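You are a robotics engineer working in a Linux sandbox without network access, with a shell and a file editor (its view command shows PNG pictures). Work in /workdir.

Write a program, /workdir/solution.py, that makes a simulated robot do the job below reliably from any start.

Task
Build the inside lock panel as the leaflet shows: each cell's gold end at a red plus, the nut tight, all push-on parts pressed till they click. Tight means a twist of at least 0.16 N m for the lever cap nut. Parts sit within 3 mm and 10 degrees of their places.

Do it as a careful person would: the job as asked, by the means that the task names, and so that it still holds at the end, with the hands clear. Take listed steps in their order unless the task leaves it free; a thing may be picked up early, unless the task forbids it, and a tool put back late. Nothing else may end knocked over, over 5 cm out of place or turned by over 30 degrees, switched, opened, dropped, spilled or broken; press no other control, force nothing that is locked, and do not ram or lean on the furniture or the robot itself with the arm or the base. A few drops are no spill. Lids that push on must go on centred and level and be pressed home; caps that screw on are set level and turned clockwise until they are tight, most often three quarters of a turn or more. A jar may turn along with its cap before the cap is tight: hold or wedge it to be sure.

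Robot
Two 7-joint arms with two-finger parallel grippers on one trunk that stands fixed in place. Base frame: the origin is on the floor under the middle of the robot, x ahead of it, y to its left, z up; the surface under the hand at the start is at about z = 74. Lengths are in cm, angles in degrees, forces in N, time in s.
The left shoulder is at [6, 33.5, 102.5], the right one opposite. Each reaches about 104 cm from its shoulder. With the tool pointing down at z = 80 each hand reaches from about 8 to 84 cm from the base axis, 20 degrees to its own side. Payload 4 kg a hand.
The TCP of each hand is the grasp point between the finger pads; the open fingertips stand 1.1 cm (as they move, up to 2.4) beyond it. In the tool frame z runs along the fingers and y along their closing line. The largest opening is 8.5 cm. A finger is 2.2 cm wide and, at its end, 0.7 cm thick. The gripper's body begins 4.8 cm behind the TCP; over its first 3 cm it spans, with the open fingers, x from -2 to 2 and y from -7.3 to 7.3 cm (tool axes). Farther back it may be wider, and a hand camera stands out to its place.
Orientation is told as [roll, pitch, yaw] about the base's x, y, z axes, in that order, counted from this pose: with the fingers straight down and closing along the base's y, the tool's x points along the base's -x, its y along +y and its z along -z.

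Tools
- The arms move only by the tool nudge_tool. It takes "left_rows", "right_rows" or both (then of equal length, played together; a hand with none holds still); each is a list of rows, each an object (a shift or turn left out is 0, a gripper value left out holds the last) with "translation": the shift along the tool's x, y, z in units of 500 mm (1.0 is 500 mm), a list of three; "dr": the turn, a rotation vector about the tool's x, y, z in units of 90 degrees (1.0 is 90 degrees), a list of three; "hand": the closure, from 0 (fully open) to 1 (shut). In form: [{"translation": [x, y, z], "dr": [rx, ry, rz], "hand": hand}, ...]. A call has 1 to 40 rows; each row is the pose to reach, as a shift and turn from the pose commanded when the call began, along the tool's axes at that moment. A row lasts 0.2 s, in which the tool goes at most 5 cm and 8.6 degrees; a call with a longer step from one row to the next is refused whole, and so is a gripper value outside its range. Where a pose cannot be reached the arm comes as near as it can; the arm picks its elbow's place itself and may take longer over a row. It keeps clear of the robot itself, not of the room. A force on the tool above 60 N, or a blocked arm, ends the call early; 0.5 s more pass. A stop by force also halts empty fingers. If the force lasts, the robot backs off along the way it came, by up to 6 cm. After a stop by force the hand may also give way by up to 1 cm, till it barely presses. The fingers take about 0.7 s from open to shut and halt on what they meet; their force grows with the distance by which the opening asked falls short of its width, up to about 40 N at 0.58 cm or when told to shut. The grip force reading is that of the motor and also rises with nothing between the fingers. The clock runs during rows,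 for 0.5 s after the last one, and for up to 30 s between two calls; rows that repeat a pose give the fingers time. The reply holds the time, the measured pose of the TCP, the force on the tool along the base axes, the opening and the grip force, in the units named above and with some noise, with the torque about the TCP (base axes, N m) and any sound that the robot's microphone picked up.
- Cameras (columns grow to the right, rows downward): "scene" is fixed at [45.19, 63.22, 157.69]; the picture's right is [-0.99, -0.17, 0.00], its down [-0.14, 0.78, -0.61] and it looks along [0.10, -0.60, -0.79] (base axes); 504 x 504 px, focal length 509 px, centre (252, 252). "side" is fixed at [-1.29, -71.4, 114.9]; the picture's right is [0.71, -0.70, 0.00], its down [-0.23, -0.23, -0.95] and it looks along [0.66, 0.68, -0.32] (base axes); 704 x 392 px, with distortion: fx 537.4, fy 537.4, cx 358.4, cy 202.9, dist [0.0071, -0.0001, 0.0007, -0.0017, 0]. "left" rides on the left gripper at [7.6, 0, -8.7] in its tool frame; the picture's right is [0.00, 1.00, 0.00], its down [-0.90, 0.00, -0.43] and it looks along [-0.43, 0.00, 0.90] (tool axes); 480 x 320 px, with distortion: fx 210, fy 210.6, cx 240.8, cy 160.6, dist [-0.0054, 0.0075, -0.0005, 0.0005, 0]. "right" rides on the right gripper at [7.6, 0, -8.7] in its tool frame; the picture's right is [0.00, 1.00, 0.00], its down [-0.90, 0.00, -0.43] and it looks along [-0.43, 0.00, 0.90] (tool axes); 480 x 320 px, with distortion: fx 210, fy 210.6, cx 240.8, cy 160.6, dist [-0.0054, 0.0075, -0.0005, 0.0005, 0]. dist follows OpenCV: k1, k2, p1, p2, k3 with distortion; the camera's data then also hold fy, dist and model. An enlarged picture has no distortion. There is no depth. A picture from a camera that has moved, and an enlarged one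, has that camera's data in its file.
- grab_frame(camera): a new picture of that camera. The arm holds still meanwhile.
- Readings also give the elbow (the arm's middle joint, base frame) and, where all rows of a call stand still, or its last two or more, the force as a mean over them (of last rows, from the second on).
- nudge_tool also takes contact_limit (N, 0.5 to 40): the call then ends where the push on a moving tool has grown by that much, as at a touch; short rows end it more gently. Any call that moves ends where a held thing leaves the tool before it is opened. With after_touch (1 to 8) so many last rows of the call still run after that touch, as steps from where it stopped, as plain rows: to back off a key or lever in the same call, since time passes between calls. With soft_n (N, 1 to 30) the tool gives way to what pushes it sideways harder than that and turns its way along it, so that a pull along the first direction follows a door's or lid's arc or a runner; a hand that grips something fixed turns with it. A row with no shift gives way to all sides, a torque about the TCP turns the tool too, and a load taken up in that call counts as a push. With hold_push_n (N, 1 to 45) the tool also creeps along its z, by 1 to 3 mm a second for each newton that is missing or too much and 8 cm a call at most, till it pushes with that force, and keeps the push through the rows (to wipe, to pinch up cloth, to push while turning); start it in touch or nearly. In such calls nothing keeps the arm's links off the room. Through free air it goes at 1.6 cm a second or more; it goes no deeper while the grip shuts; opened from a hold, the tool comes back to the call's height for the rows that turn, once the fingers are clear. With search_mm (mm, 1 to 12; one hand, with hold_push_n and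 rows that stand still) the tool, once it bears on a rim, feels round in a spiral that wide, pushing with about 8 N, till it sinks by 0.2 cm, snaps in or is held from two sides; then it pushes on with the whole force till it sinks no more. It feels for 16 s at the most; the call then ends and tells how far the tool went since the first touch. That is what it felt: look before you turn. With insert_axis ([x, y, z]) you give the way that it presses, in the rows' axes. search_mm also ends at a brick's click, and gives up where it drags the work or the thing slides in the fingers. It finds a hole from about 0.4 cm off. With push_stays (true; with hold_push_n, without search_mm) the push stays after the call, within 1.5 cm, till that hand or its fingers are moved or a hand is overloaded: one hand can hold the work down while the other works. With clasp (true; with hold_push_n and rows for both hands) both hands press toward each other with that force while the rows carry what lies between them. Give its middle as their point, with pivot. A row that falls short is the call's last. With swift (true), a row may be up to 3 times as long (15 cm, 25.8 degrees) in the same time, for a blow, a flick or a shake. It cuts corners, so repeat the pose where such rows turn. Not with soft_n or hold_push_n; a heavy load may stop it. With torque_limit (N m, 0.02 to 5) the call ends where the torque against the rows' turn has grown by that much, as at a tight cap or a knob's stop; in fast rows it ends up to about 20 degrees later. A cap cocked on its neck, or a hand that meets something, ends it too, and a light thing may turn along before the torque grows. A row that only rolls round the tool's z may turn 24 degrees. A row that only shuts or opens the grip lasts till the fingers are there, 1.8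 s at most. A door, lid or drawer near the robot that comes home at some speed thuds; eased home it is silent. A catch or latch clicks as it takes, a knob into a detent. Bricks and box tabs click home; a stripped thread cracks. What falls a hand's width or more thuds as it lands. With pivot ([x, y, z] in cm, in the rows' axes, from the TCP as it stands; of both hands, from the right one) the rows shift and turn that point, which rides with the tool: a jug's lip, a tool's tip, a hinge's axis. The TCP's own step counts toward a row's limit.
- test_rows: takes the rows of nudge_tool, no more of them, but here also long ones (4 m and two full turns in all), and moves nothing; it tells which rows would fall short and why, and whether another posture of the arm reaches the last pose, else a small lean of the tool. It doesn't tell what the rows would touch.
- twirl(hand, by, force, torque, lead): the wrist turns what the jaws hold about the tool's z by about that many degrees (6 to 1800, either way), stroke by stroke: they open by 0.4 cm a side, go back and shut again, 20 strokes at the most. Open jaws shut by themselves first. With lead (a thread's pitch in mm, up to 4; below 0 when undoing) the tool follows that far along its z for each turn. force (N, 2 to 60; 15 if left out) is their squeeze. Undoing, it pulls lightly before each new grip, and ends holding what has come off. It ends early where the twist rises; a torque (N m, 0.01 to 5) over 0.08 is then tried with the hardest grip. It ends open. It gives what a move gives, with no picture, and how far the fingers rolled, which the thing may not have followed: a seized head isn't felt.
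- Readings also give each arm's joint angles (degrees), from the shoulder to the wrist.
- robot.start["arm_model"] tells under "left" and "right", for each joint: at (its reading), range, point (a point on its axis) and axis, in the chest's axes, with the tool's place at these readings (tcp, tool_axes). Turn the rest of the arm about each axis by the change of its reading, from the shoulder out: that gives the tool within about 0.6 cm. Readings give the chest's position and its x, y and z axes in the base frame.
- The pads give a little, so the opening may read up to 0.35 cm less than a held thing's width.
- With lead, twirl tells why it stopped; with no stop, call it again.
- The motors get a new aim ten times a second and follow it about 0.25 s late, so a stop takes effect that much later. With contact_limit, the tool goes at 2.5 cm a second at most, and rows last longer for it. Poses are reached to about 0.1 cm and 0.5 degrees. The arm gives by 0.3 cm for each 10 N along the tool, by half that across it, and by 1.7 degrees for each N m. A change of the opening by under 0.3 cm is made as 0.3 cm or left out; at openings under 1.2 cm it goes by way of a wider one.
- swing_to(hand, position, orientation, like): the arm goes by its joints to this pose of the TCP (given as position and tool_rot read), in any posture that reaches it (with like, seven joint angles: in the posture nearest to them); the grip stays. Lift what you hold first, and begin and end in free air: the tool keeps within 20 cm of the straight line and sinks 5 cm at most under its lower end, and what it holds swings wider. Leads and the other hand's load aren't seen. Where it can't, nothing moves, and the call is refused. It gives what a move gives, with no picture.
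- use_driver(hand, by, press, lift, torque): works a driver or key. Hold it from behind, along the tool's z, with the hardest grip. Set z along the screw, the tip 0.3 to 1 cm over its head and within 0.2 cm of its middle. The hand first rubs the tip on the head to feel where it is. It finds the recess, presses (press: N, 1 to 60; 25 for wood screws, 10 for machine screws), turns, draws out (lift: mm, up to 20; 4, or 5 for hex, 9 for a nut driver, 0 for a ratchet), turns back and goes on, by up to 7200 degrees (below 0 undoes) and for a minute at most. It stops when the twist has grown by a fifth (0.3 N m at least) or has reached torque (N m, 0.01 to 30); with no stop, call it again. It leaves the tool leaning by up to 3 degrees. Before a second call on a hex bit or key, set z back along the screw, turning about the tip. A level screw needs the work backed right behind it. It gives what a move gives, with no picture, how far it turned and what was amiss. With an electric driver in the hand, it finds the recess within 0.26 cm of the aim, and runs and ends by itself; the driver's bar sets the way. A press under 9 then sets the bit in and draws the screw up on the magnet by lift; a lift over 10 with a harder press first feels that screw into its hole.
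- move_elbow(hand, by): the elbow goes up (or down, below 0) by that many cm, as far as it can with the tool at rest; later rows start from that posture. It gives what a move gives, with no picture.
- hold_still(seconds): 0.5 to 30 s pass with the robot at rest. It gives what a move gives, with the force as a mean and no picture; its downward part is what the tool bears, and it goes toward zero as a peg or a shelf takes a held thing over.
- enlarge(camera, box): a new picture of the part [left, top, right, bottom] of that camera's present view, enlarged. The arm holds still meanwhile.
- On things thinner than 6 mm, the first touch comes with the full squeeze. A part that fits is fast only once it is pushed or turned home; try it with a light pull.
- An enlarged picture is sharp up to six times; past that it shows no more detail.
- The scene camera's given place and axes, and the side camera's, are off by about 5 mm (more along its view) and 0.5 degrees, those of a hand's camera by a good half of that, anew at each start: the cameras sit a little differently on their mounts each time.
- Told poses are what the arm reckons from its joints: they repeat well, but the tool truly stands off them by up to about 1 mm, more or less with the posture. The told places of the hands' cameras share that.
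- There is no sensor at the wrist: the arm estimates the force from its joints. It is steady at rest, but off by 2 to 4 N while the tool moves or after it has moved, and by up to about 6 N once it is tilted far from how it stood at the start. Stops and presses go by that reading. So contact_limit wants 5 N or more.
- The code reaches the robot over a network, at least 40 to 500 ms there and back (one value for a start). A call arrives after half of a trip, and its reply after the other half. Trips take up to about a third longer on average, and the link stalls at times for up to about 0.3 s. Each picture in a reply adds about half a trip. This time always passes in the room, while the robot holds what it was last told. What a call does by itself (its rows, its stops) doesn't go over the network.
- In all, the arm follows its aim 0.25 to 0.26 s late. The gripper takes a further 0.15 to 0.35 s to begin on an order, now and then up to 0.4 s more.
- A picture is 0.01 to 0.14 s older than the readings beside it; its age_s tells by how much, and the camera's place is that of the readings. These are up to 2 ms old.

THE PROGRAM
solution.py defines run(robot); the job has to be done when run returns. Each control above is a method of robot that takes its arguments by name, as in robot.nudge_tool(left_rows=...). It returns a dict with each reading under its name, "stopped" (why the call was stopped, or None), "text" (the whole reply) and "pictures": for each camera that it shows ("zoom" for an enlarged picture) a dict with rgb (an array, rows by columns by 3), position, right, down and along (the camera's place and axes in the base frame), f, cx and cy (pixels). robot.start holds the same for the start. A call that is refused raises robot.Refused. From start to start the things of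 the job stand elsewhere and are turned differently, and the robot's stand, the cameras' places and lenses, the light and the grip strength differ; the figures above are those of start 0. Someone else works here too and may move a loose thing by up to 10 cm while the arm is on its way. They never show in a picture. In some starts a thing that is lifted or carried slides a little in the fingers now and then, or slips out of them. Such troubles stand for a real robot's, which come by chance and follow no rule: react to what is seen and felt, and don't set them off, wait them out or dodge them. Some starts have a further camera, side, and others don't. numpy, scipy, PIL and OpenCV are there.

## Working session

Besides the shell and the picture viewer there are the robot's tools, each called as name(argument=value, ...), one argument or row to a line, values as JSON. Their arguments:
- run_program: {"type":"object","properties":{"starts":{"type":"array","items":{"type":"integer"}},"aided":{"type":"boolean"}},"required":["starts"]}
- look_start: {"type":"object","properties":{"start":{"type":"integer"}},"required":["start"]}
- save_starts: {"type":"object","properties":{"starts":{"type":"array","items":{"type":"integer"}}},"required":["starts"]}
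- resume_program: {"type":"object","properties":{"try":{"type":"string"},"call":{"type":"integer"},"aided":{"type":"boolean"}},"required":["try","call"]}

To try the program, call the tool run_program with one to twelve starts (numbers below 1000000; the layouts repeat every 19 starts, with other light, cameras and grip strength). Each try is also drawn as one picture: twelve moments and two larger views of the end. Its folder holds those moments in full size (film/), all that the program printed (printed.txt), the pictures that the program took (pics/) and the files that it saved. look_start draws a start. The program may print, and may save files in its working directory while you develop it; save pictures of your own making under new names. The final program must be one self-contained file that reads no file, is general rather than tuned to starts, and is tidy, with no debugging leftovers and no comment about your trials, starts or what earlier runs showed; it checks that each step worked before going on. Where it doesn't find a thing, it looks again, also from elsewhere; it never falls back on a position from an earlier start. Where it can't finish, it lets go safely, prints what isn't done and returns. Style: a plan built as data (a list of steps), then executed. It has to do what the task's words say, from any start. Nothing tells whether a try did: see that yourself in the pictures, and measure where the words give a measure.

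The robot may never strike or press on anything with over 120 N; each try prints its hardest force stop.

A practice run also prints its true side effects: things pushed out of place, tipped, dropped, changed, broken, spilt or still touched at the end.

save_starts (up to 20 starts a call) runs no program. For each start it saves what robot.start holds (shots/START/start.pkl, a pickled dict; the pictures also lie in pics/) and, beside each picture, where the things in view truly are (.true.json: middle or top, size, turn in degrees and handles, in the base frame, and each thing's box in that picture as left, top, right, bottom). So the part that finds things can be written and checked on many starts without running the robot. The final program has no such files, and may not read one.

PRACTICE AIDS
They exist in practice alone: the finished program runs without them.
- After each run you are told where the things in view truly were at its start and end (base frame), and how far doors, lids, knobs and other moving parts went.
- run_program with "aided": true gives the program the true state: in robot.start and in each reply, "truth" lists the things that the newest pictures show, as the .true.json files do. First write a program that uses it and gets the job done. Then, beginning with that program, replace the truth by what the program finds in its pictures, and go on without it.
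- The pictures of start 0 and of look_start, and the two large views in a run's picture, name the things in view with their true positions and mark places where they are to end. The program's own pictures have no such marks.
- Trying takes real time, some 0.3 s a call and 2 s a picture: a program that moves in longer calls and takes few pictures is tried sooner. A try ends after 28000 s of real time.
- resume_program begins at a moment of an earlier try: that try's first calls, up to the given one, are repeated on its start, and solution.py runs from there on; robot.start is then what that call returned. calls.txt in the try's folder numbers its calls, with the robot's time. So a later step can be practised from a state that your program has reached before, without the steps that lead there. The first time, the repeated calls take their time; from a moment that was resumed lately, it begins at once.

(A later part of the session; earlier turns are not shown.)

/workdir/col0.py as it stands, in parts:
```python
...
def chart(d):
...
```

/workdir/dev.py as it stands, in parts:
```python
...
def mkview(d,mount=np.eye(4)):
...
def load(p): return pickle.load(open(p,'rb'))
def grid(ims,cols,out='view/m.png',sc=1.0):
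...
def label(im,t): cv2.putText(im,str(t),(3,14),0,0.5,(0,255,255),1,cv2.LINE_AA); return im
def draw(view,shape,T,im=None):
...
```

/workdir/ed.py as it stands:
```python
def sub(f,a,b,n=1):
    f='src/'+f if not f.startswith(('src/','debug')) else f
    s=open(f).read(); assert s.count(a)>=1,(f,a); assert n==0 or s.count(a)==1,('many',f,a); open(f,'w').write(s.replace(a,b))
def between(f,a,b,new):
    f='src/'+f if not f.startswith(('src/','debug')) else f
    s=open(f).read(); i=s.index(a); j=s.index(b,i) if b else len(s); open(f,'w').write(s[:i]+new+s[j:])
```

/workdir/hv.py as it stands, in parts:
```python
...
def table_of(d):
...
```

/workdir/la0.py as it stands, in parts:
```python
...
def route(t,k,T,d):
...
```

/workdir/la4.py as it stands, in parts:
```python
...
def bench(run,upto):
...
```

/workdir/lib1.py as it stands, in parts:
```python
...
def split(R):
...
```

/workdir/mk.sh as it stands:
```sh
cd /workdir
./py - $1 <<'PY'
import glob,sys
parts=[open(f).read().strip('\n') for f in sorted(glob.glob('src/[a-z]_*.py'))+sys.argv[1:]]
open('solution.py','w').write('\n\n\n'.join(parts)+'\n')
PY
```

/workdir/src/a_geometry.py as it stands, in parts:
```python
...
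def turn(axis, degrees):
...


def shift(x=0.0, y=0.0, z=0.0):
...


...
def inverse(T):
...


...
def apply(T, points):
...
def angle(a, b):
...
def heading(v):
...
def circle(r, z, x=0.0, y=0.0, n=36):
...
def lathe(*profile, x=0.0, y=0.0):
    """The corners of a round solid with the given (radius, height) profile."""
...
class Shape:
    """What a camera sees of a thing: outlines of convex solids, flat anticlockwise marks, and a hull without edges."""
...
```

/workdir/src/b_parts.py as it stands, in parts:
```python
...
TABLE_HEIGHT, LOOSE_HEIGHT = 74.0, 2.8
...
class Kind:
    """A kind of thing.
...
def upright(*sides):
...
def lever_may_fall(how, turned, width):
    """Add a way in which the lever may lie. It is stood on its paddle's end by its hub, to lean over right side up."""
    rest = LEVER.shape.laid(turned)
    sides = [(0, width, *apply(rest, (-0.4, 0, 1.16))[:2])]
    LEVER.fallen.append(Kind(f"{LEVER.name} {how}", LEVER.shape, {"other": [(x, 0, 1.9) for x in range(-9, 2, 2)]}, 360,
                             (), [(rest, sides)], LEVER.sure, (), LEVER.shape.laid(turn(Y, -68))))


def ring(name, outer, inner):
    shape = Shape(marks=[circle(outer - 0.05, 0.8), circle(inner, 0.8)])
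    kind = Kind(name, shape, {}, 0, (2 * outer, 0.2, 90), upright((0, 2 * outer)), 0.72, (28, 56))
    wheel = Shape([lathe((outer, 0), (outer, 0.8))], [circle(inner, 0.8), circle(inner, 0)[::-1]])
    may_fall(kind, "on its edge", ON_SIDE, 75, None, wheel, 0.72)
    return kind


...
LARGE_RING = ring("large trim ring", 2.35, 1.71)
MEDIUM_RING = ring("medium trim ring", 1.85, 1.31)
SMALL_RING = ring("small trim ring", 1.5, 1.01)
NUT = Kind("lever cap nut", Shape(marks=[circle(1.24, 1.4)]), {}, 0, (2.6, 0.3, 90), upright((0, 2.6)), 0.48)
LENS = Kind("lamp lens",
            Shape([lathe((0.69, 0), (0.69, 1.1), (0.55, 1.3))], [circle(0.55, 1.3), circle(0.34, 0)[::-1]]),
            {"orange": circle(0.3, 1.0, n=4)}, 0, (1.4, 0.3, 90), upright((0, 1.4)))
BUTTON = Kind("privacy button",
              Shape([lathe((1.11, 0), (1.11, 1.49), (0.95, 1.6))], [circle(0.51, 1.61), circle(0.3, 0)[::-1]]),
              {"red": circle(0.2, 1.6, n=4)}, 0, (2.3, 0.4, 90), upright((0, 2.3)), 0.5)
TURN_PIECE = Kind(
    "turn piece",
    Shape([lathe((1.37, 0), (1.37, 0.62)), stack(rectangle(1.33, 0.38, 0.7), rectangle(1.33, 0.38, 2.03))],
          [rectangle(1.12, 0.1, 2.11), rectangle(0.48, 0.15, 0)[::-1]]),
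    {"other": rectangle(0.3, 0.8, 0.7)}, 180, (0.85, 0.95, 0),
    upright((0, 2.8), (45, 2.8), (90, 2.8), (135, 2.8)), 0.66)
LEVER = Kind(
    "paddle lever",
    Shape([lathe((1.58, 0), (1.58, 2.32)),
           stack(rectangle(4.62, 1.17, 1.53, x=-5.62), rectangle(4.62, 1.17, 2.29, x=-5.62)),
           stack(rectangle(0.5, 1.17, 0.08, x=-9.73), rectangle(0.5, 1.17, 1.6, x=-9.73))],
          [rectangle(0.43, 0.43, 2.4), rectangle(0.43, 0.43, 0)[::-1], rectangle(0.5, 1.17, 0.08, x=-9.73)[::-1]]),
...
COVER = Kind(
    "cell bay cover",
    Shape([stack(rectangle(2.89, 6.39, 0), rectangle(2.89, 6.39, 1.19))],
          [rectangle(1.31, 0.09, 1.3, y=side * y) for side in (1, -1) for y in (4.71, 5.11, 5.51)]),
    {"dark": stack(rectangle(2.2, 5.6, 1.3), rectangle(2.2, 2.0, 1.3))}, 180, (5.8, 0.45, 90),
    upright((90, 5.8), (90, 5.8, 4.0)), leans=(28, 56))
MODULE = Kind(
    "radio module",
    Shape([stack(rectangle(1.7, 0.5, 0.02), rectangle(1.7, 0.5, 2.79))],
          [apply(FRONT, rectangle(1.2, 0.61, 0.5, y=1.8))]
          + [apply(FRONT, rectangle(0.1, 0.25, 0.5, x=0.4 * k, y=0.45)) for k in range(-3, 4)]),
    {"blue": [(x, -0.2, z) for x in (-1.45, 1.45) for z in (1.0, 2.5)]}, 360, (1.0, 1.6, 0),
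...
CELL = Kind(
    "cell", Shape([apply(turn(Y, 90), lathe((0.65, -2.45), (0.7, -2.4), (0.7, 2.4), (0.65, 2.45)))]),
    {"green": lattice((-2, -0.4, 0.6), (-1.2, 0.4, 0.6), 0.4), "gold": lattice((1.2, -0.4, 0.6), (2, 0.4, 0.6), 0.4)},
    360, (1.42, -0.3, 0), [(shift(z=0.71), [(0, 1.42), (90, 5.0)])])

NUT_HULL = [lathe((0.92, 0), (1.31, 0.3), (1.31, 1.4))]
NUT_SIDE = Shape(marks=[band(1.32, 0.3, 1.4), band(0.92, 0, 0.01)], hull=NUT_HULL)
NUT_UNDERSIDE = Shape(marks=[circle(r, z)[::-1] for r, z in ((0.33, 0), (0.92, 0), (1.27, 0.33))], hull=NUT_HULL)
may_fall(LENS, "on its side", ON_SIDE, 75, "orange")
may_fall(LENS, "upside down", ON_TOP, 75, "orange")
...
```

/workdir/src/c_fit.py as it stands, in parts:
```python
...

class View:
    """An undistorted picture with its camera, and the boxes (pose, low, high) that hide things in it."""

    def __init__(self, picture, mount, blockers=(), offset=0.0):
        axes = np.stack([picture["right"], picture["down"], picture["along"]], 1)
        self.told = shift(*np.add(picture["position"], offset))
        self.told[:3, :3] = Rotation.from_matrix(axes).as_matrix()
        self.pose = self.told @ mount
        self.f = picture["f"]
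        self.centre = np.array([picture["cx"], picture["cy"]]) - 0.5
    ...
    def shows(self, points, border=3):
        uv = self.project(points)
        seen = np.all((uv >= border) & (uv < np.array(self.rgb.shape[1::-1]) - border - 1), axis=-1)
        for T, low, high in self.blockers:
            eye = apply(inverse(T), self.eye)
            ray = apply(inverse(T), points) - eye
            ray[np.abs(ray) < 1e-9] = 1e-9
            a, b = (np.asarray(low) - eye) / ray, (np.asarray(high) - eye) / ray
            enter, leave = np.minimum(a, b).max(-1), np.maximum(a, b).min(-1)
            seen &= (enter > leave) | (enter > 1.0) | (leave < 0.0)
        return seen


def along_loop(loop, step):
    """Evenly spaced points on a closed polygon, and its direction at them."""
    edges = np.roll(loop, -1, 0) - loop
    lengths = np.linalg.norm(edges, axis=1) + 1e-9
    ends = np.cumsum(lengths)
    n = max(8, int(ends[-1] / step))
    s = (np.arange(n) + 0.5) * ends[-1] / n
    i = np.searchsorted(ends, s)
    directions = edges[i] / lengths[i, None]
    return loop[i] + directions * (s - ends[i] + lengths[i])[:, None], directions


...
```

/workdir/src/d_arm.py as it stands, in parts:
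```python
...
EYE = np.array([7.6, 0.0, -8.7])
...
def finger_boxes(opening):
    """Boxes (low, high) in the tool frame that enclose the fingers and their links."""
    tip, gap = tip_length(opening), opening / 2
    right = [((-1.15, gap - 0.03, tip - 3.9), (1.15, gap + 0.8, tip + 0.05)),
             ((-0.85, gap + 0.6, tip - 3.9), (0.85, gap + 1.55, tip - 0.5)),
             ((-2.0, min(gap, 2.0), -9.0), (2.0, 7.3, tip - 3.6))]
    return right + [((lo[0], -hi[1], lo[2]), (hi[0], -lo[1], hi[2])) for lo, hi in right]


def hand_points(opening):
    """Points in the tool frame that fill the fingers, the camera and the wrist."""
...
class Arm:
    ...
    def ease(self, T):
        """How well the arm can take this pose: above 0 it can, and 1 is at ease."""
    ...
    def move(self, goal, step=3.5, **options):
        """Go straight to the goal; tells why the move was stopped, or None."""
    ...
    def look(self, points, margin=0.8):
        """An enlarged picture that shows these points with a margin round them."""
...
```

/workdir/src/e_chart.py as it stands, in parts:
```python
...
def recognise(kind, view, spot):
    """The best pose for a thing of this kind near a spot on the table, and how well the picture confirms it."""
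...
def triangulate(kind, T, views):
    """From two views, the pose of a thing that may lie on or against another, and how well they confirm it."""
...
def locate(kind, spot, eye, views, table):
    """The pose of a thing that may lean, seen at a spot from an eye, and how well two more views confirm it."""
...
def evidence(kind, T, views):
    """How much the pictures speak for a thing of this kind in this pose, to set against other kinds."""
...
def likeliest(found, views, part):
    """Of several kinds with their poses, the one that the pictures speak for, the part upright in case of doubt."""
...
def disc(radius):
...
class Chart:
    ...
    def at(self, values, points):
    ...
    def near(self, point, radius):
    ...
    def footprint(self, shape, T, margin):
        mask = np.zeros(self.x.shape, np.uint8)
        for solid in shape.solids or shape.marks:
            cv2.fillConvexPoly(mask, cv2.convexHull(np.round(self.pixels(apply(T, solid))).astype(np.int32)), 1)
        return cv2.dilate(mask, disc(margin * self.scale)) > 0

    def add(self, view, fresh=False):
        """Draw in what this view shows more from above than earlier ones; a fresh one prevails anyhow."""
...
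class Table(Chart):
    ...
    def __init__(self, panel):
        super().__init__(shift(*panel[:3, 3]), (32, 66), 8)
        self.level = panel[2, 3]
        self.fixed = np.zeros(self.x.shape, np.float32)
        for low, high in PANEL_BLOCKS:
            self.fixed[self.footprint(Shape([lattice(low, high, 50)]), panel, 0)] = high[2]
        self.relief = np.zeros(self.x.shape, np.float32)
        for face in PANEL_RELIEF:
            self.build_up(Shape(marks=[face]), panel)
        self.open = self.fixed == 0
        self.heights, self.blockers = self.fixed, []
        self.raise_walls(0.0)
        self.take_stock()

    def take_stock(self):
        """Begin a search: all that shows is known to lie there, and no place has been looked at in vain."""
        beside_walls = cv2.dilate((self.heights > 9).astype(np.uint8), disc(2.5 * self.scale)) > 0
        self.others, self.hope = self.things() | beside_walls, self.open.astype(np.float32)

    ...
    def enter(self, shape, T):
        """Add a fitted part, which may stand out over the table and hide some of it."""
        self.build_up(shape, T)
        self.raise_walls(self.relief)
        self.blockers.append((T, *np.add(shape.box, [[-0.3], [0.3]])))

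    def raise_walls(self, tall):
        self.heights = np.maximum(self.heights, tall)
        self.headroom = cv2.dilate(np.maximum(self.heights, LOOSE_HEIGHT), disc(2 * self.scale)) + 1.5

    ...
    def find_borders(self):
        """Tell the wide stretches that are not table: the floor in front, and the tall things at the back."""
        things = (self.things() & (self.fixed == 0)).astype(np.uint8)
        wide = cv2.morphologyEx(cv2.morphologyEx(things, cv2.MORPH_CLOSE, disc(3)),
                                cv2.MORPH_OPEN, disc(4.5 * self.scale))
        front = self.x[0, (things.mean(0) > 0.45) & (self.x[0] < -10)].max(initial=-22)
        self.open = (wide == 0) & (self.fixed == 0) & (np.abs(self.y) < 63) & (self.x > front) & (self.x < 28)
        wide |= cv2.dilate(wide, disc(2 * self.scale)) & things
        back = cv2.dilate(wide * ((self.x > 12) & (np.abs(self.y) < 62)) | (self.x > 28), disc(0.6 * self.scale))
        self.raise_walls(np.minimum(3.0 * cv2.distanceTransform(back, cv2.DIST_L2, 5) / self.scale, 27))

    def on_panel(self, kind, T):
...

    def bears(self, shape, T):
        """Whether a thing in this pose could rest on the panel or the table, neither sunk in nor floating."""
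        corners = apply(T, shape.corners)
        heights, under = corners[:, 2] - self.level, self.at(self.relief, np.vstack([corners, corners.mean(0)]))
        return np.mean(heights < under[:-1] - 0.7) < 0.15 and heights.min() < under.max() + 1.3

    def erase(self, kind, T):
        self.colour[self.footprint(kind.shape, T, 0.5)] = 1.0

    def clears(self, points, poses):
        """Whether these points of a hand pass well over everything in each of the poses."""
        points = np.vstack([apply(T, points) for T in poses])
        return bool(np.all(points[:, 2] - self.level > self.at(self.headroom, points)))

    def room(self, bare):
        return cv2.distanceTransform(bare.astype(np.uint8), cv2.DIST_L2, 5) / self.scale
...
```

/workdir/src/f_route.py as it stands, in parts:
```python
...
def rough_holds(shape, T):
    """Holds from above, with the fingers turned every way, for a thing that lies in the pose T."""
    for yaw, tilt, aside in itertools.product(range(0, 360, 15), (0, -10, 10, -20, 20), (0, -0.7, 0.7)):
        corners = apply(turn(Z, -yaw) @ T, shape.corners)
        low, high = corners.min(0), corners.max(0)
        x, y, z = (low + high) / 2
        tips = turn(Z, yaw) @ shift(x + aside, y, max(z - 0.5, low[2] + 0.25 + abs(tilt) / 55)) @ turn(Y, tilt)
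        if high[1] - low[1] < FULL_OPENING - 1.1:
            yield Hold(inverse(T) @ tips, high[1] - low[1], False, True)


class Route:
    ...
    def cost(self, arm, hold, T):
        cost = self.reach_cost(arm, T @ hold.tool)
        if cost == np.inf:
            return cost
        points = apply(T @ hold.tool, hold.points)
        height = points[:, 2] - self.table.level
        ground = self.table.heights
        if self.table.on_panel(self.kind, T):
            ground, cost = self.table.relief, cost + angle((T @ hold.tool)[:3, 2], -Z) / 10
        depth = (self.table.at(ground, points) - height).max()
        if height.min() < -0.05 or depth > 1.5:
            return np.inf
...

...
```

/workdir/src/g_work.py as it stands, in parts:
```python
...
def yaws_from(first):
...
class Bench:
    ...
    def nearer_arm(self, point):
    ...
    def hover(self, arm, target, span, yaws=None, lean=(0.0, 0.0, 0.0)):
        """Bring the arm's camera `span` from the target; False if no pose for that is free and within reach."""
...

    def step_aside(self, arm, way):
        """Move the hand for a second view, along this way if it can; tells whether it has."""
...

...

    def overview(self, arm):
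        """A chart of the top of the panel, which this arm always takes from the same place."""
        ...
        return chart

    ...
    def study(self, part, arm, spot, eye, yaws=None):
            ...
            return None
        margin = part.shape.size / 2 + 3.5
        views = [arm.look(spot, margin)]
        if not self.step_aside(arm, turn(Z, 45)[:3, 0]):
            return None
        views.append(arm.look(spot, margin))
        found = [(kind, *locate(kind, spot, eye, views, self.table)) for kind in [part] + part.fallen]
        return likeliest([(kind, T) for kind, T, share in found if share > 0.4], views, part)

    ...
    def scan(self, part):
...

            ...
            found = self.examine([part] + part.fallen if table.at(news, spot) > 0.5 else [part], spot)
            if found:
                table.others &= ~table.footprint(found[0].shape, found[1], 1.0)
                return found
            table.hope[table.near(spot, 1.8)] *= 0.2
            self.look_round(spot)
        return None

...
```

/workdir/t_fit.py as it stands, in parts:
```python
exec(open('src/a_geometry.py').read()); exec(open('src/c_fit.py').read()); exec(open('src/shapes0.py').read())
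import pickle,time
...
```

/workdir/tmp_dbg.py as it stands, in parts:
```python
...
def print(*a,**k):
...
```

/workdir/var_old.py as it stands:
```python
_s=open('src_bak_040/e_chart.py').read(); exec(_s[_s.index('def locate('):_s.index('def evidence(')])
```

View /workdir/view/m.png

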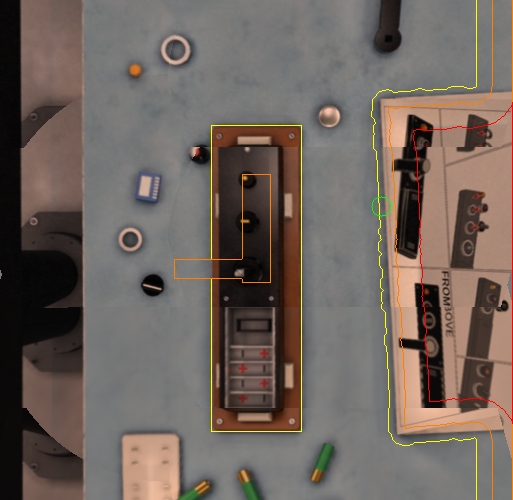

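```bash
cd /workdir && cp -r src src_bak_041 && ./py - <<'E'
from ed import *
sub('f_route.py','depth > 1.5','depth > LOOSE_HEIGHT')
sub('f_route.py','(0, -10, 10, -20, 20)','(0, -10, 10, -20, 20, -30, 30)')
sub('d_arm.py','''             ((-2.0, min(gap, 2.0), -9.0), (2.0, 7.3, tip - 3.6))]''','''             ((-2.0, min(gap, 2.0), -9.0), (2.0, gap + 3.1, tip - 3.6)), ((-2.0, 3.0, -9.0), (2.0, 7.3, tip - 5.2))]''')
sub('b_parts.py','LEVER.sure, (), LEVER','LEVER.sure, (20,), LEVER')
between('c_fit.py','class View:','    """An undistorted','''def hidden(points, eye, blockers):
    """Which points these boxes (pose, low, high) hide from the eye."""
    hides = np.zeros(np.shape(points)[:-1], bool)
    for T, low, high in blockers:
        start = apply(inverse(T), eye)
        ray = apply(inverse(T), points) - start
        ray[np.abs(ray) < 1e-9] = 1e-9
        a, b = (np.asarray(low) - start) / ray, (np.asarray(high) - start) / ray
        enter, leave = np.minimum(a, b).max(-1), np.maximum(a, b).min(-1)
        hides |= (enter <= leave) & (enter <= 1.0) & (leave >= 0.0)
    return hides


class View:
''')
sub('c_fit.py','and the boxes (pose, low, high) that hide things in it','and the boxes that hide things in it')
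between('c_fit.py','        seen = np.all((uv >= border)','def along_loop','''        inside = np.all((uv >= border) & (uv < np.array(self.rgb.shape[1::-1]) - border - 1), axis=-1)
        return inside & ~hidden(points, self.eye, self.blockers)


''')
sub('e_chart.py','''        self.blockers.append((T, *np.add(shape.box, [[-0.3], [0.3]])))
''','''        if np.any(self.footprint(shape, T, 0) & (self.fixed == 0)):
            self.blockers.append((T, *np.add(shape.box, [[-0.3], [0.3]])))
''')
between('e_chart.py','    def bears(','    def clears(','''    def bears(self, shape, T):
        """Whether a thing in this pose could rest on the panel or the table, neither sunk in nor floating."""
        points = apply(T, np.vstack([shape.corners, shape.middle]))
        heights, relief = points[:, 2] - self.level, self.at(self.relief, points)
        if points[-1, 0] > self.frame[0, 3] + 12 and heights[-1] < self.at(self.heights, points[-1]) - 1.5:
            return False
        return any(np.mean(heights < under - 0.7) < 0.15 and heights.min() < under.max() + 1.3
                   for under in (relief, np.minimum(relief, self.at(self.fixed, points))))

    def erase(self, kind, T):
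        """Take a thing off the chart. It may now turn up anywhere."""
        self.colour[self.footprint(kind.shape, T, 0.5)] = 1.0
        self.hope = self.open.astype(np.float32)

''')
between('g_work.py','    def step_aside(','    def overview(','''    def close_look(self, arm, spot, part):
        view = arm.look(spot, part.shape.size / 2 + 3.5)
        view.blockers += self.table.blockers
        return view

    def step_aside(self, arm, spot, way):
        """Move the hand for a second view of the spot, along this way if that does; tells whether it has."""
        asides = [shift(*step) @ arm.pose for step in (9 * way, -9 * way, 8 * X, -8 * X, 8 * Y, -8 * Y)]
        asides = [P for P in asides if arm.ease(P) > 0 and self.table.clears(hand_points(arm.opening), [P])]
        asides.sort(key=lambda P: hidden(spot + circle(1.0, 0.0), apply(P, EYE), self.table.blockers).sum())
        return bool(asides) and not arm.move(asides[0])

    def examine(self, kinds, spot):
        """Which of these kinds lies at the spot and in what pose, from two close views; None if none does."""
        arm = self.nearer_arm(spot)
        looked_before = self.table.at(self.table.hope, spot) < 1
        if not self.hover(arm, spot, 24, yaws_from(arm.yaw + 100 * looked_before)):
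            return None
        views = [self.close_look(arm, spot, kinds[0])]
        self.table.add(views[0], fresh=True)
        found = [(kind, T) for kind in kinds for T, share in [recognise(kind, views[0], spot)]
                 if share >= kind.sure and self.table.bears(kind.shape, T)]
        if not found:
            return None
        kind, T = found[0]
        middle = apply(T, kind.shape.middle)
        if self.step_aside(arm, middle, turn(Z, heading(T[:3, 0]) + 90)[:3, 0]):
            views.append(self.close_look(arm, middle, kinds[0]))
            found = [(kind, P) for kind, T in found
                     for P, share in [triangulate(kind, T, views)] if share > 0.8 * kind.sure]
        return likeliest(found, views, kinds[0])

''')
sub('g_work.py','''        margin = part.shape.size / 2 + 3.5
        views = [arm.look(spot, margin)]
        if not self.step_aside(arm, turn(Z, 45)[:3, 0]):
            return None
        views.append(arm.look(spot, margin))
''','''        views = [self.close_look(arm, spot, part)]
        if not self.step_aside(arm, spot, turn(Z, 45)[:3, 0]):
            return None
        views.append(self.close_look(arm, spot, part))
''')
sub('g_work.py','''            if found:
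                table.others &= ~table.footprint(found[0].shape, found[1], 1.0)
                return found
            table.hope[table.near(spot, 1.8)] *= 0.2
''','''            table.hope[table.near(spot, 1.8)] *= 0.5 if found else 0.2
            if found:
                table.others &= ~table.footprint(found[0].shape, found[1], 1.0)
                return found
''')
E
./py la4.py; cat > la5.py <<'E'
from la4 import *
for run,upto,ns,part,spot in(('041_start1',12,(1943,1945),LEVER,(-4.74,.25,3.5)),('041_start15',13,(1776,1778),NUT,(-5.84,-1.02,3.5)),('041_start8',13,(2256,2258),NUT,(15.7,8.9,2)),('041_start8',13,(2262,2264),NUT,(15.7,8.9,2))):
    d,t,V=bench(run,upto); views=[mkview(V[n],V[n]['mount']) for n in ns]; tr=[x for x in V[ns[0]]['truth'] if x['name'].endswith(part.name)]
    for v in views: v.blockers+=t.blockers
    print(run,'truth',[(np.array(x['centre'])-d['panel'][:3,3],x['tilt']) for x in tr]); spot=V[ns[0]]['spot']; found=[]
    eye=mkview(V[ns[0]-2],V[ns[0]-2]['mount']).eye if ns[0]-2 in V and spot[0]-d['panel'][0,3]<10 else spot+30*Z
    for k in [part]+part.fallen:
        t0=time.process_time(); T,s=locate(k,spot,eye,views,t); print('  ',k.name,apply(T,k.shape.middle)-d['panel'][:3,3],round(angle(T[:3,2],Z)),round(s,2),round(evidence(k,T,views)),f'{time.process_time()-t0:.0f}s')
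        if s>0.4: found.append((k,T))
    best=likeliest(found,views,part)
    if best: route(t,*best,d); ims+=[label(draw(v,best[0].shape,best[1]),best[0].name) for v in views]
grid(ims,4,sc=0.75)
E
./py la5.py
```

```text
-7.67 -0.9
   route left 2.62 fits False rough True at [-7.67 -1.6   0.61] z [ 0.    0.34 -0.94] y [-1.  0. -0.] 17.0 False
-9.07 4.0
   route right 2.62 fits False rough False at [-8.96  3.69  0.83] z [ 0.2  -0.54 -0.82] y [-0.94 -0.34 -0.  ] 2.9 False
-8 3.2
   route left 2.62 fits False rough True at [-8.    3.9   0.25] z [ 0.  0. -1.] y [-1.  0. -0.] 27.5 False
-11.5 1.2
   route right 2.62 fits False rough False at [-11.19   1.09   0.83] z [ 0.54 -0.2  -0.82] y [0.34 0.94 0.  ] 1.3 True
-7 -1.5
   route left 2.61 fits False rough True at [-7.18 -2.18  0.61] z [ 0.09  0.33 -0.94] y [-0.97  0.26 -0.  ] 21.6 False
[49.02  4.92 73.93]
[0.0, 0.0, 0.0, 0.0, 0.0, 0.8, 2.2, 3.8, 5.2, 6.8, 8.2, 9.8, 11.2, 12.8]
lever cap nut upside down [ 0.74  0.   -0.67]
   route right 2.62 fits False rough True at [15.09  8.98  0.87] z [ 0.5  -0.   -0.87] y [-0. -1. -0.] 13.6 False
lever cap nut on its side [-0.74  0.   -0.67]
   route right 2.62 fits False rough True at [14.87  8.98  0.87] z [ 0.5  -0.   -0.87] y [-0. -1. -0.] 9.5 False
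041_start1 truth [(array([-5.39,  0.53,  3.95]), 78)]
   paddle lever [-4.37  1.6   4.91] 4 0.36 3 14s
   paddle lever upside down [-4.95  0.31  3.22] 160 0.51 61 13s
   paddle lever on its left side [-5.3   0.38  2.52] 68 0.43 19 12s
   paddle lever on its right side [-4.9   0.22  3.84] 71 0.5 44 12s
   route left 5.14 fits False rough True at [-5.71  0.46  2.7 ] z [-0.  0. -1.] y [-0.26 -0.97  0.  ] 0.0 False
041_start15 truth [(array([-7.67, -0.9 ,  0.79]), 180)]
   lever cap nut [-7.74 -0.95  0.89] 8 0.96 15 2s
   lever cap nut on its side [-6.48 -1.64  1.63] 89 0.53 18 5s
   lever cap nut upside down [-7.67 -0.91  0.84] 179 0.88 29 2s
   route left 2.62 fits False rough True at [-7.67 -1.61  0.55] z [ 0.    0.17 -0.98] y [-1.  0.  0.] 14.0 False
041_start8 truth [(array([15.68,  8.98,  1.47]), 132)]
   lever cap nut [15.89  8.94  1.42] 28 0.34 9 2s
   lever cap nut on its side [16.07  8.93  1.24] 60 0.66 45 6s
   lever cap nut upside down [15.81  8.94  1.94] 151 0.39 12 3s
   route right 2.67 fits False rough True at [15.27  8.93  0.82] z [ 0.5  -0.   -0.87] y [-0. -1. -0.] 22.5 False
041_start8 truth [(array([15.68,  8.98,  1.47]), 132)]
   lever cap nut [15.62  8.99  1.79] 29 0.45 11 2s
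   lever cap nut on its side [16.08  8.91  1.27] 68 0.62 54 6s
   lever cap nut upside down [15.54  8.93  1.24] 147 0.46 26 3s
   route right 2.65 fits False rough True at [15.31  8.92  0.83] z [ 0.5  -0.   -0.87] y [-0. -1. -0.] 22.4 False
```

View /workdir/view/m.png

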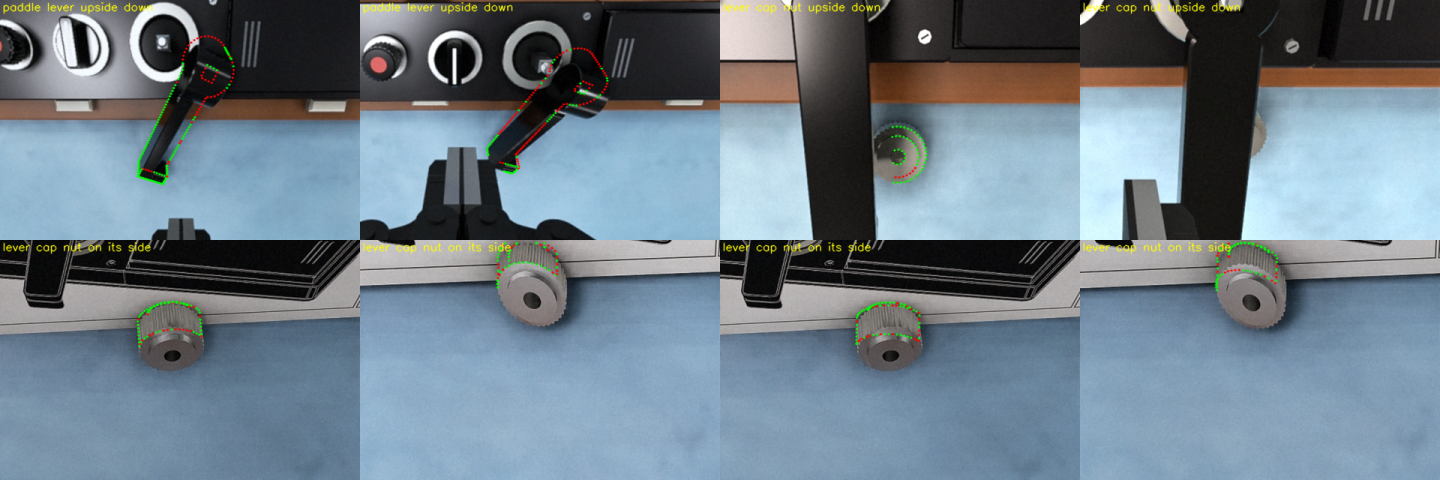

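```bash
cd /workdir && sh mk.sh && awk 'length>120{print FILENAME": "FNR": "$0}' src/*.py; ./py -m pyflakes solution.py 2>&1 | head; ./py - <<'E'
import ast,re,collections
s=open('solution.py').read(); t=ast.parse(s); names=[]
for n in ast.walk(t):
    if isinstance(n,(ast.FunctionDef,ast.ClassDef)): names.append(n.name)
    if isinstance(n,ast.Name) and isinstance(n.ctx,ast.Store) and n.id.isupper(): names.append(n.id)
    if isinstance(n,ast.Attribute) and isinstance(n.ctx,ast.Store): names.append(n.attr)
print([n for n in set(names) if len(re.findall(r'\b'+n+r'\b',s))<2])
E
grep -n "draw_in" src/*.py
```

```text
src/e_chart.py: 172:         area = cv2.filter2D(marked, -1, disc(0.6 * size * self.scale).astype(np.float32), borderType=cv2.BORDER_CONSTANT)
python3.13: No module named pyflakes
['__post_init__', 'run']
src/g_work.py:94:    def draw_in(self, view):
src/g_work.py:102:                self.draw_in(arm.picture([100, 0, 380, 187]))
src/g_work.py:121:                self.draw_in(arm.look(spot, 16))
```

```bash
cd /workdir && ./py - <<'E'
from ed import *
sub('e_chart.py','''        area = cv2.filter2D(marked, -1, disc(0.6 * size * self.scale).astype(np.float32), borderType=cv2.BORDER_CONSTANT)
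''','''        window = disc(0.6 * size * self.scale).astype(np.float32)
        area = cv2.filter2D(marked, -1, window, borderType=cv2.BORDER_CONSTANT)
''')
sub('e_chart.py','''        if points[-1, 0] > self.frame[0, 3] + 12 and heights[-1] < self.at(self.heights, points[-1]) - 1.5:
            return False
        return any(np.mean(heights < under - 0.7) < 0.15 and heights.min() < under.max() + 1.3
                   for under in (relief, np.minimum(relief, self.at(self.fixed, points))))
''','''        below_overhangs = np.minimum(relief, self.at(self.fixed, points))
        return heights[-1] > self.at(self.walls, points[-1]) - 1.5 and any(
            np.mean(heights < under - 0.7) < 0.15 and heights.min() < under.max() + 1.3
            for under in (relief, below_overhangs))
''')
sub('e_chart.py','''        self.heights, self.blockers = self.fixed, []
        self.raise_walls(0.0)
''','''        self.walls, self.blockers = np.zeros(self.x.shape, np.float32), []
        self.chart_heights()
''')
sub('e_chart.py','''        self.raise_walls(self.relief)
''','''        self.chart_heights()
''')
sub('e_chart.py','''    def raise_walls(self, tall):
        self.heights = np.maximum(self.heights, tall)
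''','''    def chart_heights(self):
        self.heights = np.maximum.reduce([self.fixed, self.relief, self.walls])
''')
sub('e_chart.py','''        self.raise_walls(np.minimum(3.0 * cv2.distanceTransform(back, cv2.DIST_L2, 5) / self.scale, 27))
''','''        self.walls = np.minimum(3.0 * self.room(back), 27)
        self.chart_heights()
''')
sub('e_chart.py','(self.heights > 9)','(self.walls > 9)')
E
cat > be0.py <<'E'
exec(open('hv.py').read().split("if __name__")[0])
K={k.name:k for p in [NUT,LENS,BUTTON,TURN_PIECE,MODULE,LEVER,LARGE_RING,MEDIUM_RING,SMALL_RING,CELL,COVER] for k in [p]+p.fallen}
n=0
for f in sorted(glob.glob('runs/031*/data.pkl')+glob.glob('runs/039*/data.pkl')+glob.glob('runs/041*/data.pkl')):
    d=load(f); V=d['views']; t=table_of(d)
    for a,b in zip(V,V[1:]):
        if a['tag']=='examine' and b['tag']=='examine' and 'kind' in b and b['n']-a['n']==2 and b['kind'] in K:
            n+=1; k=K[b['kind']]
            if not t.bears(k.shape,b['P']): print(f[5:-9],a['n'],k.name,(apply(b['P'],k.shape.middle)-d['panel'][:3,3]).round(1))
print(n,t.heights.dtype)
E
./py be0.py
```

```text
031_start23 676 lever cap nut [ 1.7 23.3  1.4]
031_start29 702 lever cap nut [9.7 3.1 1.4]
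031_start30 726 lever cap nut [11.5 21.   1.4]
031_start31 667 lever cap nut [-5.8 36.4  1.4]
031_start33 657 lever cap nut [-0.3 31.2  1.4]
031_start34 621 lever cap nut [-10.1  18.5   1.4]
031_start35 697 lever cap nut [10.1 -5.5  1.4]
031_start36 703 lever cap nut [10.8 16.6  1.4]
031_start37 720 lever cap nut [-10.3  23.    1.4]
039_start10 1689 lever cap nut [9.6 3.2 1.4]
039_start10 1843 lever cap nut [-3.6 29.   1.4]
039_start11 1819 lever cap nut [11.5 20.9  1.4]
039_start11 1911 lever cap nut [-0.2 21.   1.4]
039_start12 2123 lever cap nut [-5.9 36.4  1.4]
039_start12 2144 lever cap nut [-5.8 36.5  1.4]
039_start12 2164 lever cap nut [-5.6 36.8  1.4]
039_start12 2301 lever cap nut [-5.6 36.8  1.4]
039_start12 2318 lever cap nut [-4.9 36.7  1.4]
039_start12 2343 lever cap nut [-4.9 36.7  1.4]
041_start1 1880 paddle lever [-4.3  3.4  1.2]
041_start1 1995 paddle lever on its right side [-4.4  0.2  1.4]
041_start1 2028 lever cap nut [22.7 31.4  1.4]
041_start1 2076 lever cap nut [-9.3  5.2  1.4]
041_start1 2091 lever cap nut [-9.3  5.3  1.4]
041_start1 2174 lever cap nut [-9.3  5.3  1.4]
041_start15 1595 lever cap nut [-10.1  18.5   1.4]
041_start15 1619 lever cap nut [-9.1  4.   1.4]
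041_start15 1717 lever cap nut [-7.7 -0.9  1.4]
041_start15 2016 lever cap nut [-7.7 -0.9  1.4]
041_start4 1816 lever cap nut [ 1.7 23.3  1.4]
041_start4 1891 lever cap nut [-12.9  10.2   1.4]
041_start8 2165 lever cap nut [ 9.2 20.4  1.4]
041_start8 2246 lever cap nut on its side [17.6  7.8  1.3]
041_start8 2250 lever cap nut on its side [17.   5.9  1.3]
041_start8 2274 lever cap nut on its side [17.1  5.1  1.3]
041_start8 2278 lever cap nut on its side [17.1  5.   1.3]
447 float64
```

```bash
cd /workdir && ./py - <<'E'
from ed import *
sub('b_parts.py','''    shape = Shape(marks=[circle(outer - 0.05, 0.8), circle(inner, 0.8)])
''','''    drum = lathe((outer, 0), (outer, 0.8))
    shape = Shape(marks=[circle(outer - 0.05, 0.8), circle(inner, 0.8)], hull=[drum])
''')
sub('b_parts.py','Shape([lathe((outer, 0), (outer, 0.8))], [circle(inner','Shape([drum], [circle(inner')
sub('b_parts.py','''NUT_HULL = [lathe((0.92, 0), (1.31, 0.3), (1.31, 1.4))]
''','')
sub('b_parts.py','''NUT = Kind("lever cap nut", Shape(marks=[circle(1.24, 1.4)]), {}, 0, (2.6, 0.3, 90), upright((0, 2.6)), 0.48)
''','''NUT_HULL = [lathe((0.92, 0), (1.31, 0.3), (1.31, 1.4))]
NUT = Kind("lever cap nut", Shape(marks=[circle(1.24, 1.4)], hull=NUT_HULL), {}, 0, (2.6, 0.3, 90),
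           upright((0, 2.6)), 0.48)
''')
sub('e_chart.py','for solid in shape.solids or shape.marks:','for solid in shape.solids or shape.hull or shape.marks:')
E
./py be0.py; grep -n "\.middle\|\.box\|\.size" src/*.py | grep -v "^src/a_" | cut -c1-170
```

```text
041_start1 1880 paddle lever [-4.3  3.4  1.2]
041_start1 1995 paddle lever on its right side [-4.4  0.2  1.4]
041_start8 2246 lever cap nut on its side [17.6  7.8  1.3]
041_start8 2250 lever cap nut on its side [17.   5.9  1.3]
041_start8 2274 lever cap nut on its side [17.1  5.1  1.3]
041_start8 2278 lever cap nut on its side [17.1  5.   1.3]
447 float64
src/b_parts.py:61:        centred = [shift(*-apply(rest, self.shape.middle)[:2]) @ rest for rest, _ in self.rests[:rests]]
src/b_parts.py:66:        return self.ways_to_lie(min(15, 60 / self.shape.size), rests)
src/e_chart.py:42:    middle = apply(T, kind.shape.middle)
src/e_chart.py:43:    yaws = np.arange(-4, 5) * 10 / kind.shape.size if kind.period else [0]
src/e_chart.py:57:    middle = apply(T, kind.shape.middle)
src/e_chart.py:64:    rise = apply(free, kind.shape.middle)[2] - middle[2]
src/e_chart.py:83:        sight = first.eye - apply(T, shape.middle)
src/e_chart.py:88:                       shift(*apply(T, shape.middle)))
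src/e_chart.py:96:        if slope and kind.tipped is None and shape.size > 2.8:  # The slope of a small thing shows too faintly.
src/e_chart.py:98:                rocked = [about(apply(T, shape.middle), turn(axis, step)) @ T for axis in (X, Y, -X, -Y)]
src/e_chart.py:251:            self.blockers.append((T, *np.add(shape.box, [[-0.3], [0.3]])))
src/e_chart.py:282:        return bool(self.at(self.fixed, apply(T, kind.shape.middle)))
src/e_chart.py:286:        points = apply(T, np.vstack([shape.corners, shape.middle]))
src/f_route.py:42:        tilts, corner = (0, 15, 35, 55), 0.0 if kind.shape.size > 3 else 0.4
src/f_route.py:105:        return [spot @ T for spot in self.table.free_spots(self.kind.shape.size / 2 + margin) for T in poses]
src/g_work.py:30:            points = np.vstack([points, apply(arm.load.pose, lattice(*arm.load.kind.shape.box, 2))])
src/g_work.py:125:        view = arm.look(spot, part.shape.size / 2 + 3.5)
src/g_work.py:149:        middle = apply(T, kind.shape.middle)
src/g_work.py:180:        spot = self.overview(arm).newcomer(earlier, part.shape.size)
src/g_work.py:185:        spot = self.table.largest_patch(self.table.new_things(), part.shape.size)
src/g_work.py:200:            spot = np.array([*apply(T, kind.shape.middle)[:2], table.level])
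src/g_work.py:247:        x, _, z = apply(seen, kind.shape.middle) - apply(meant, kind.shape.middle)
src/g_work.py:290:        view.blockers += [(self.shell @ done.seat, *np.subtract(done.kind.shape.box, 0.05 * Z)) for done in self.fitted]
src/g_work.py:291:        view.blockers.append((arm.pose @ arm.load.pose, *np.add(step.kind.shape.box, [[-0.1], [0.1]])))
src/g_work.py:333:        top = apply(self.shell @ step.seat, (0, 0, step.kind.shape.box[1][2]))
src/g_work.py:395:                self.table.hope[self.table.near(goal[:3, 3], 0.6 * kind.shape.size + 1)] = 3
src/g_work.py:398:                    T = about(apply(T, kind.shape.middle), turn(Z, 180)) @ T
```

```bash
cd /workdir && sh mk.sh && ./py -c "import solution" && wc solution.py && ls src && diff -rq src src_bak_041
```

```text
 1739 10330 83491 solution.py
a_geometry.py
b_parts.py
c_fit.py
d_arm.py
e_chart.py
f_route.py
g_work.py
h_plan.py
Files src/b_parts.py and src_bak_041/b_parts.py differ
Files src/c_fit.py and src_bak_041/c_fit.py differ
Files src/d_arm.py and src_bak_041/d_arm.py differ
Files src/e_chart.py and src_bak_041/e_chart.py differ
Files src/f_route.py and src_bak_041/f_route.py differ
Files src/g_work.py and src_bak_041/g_work.py differ
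```

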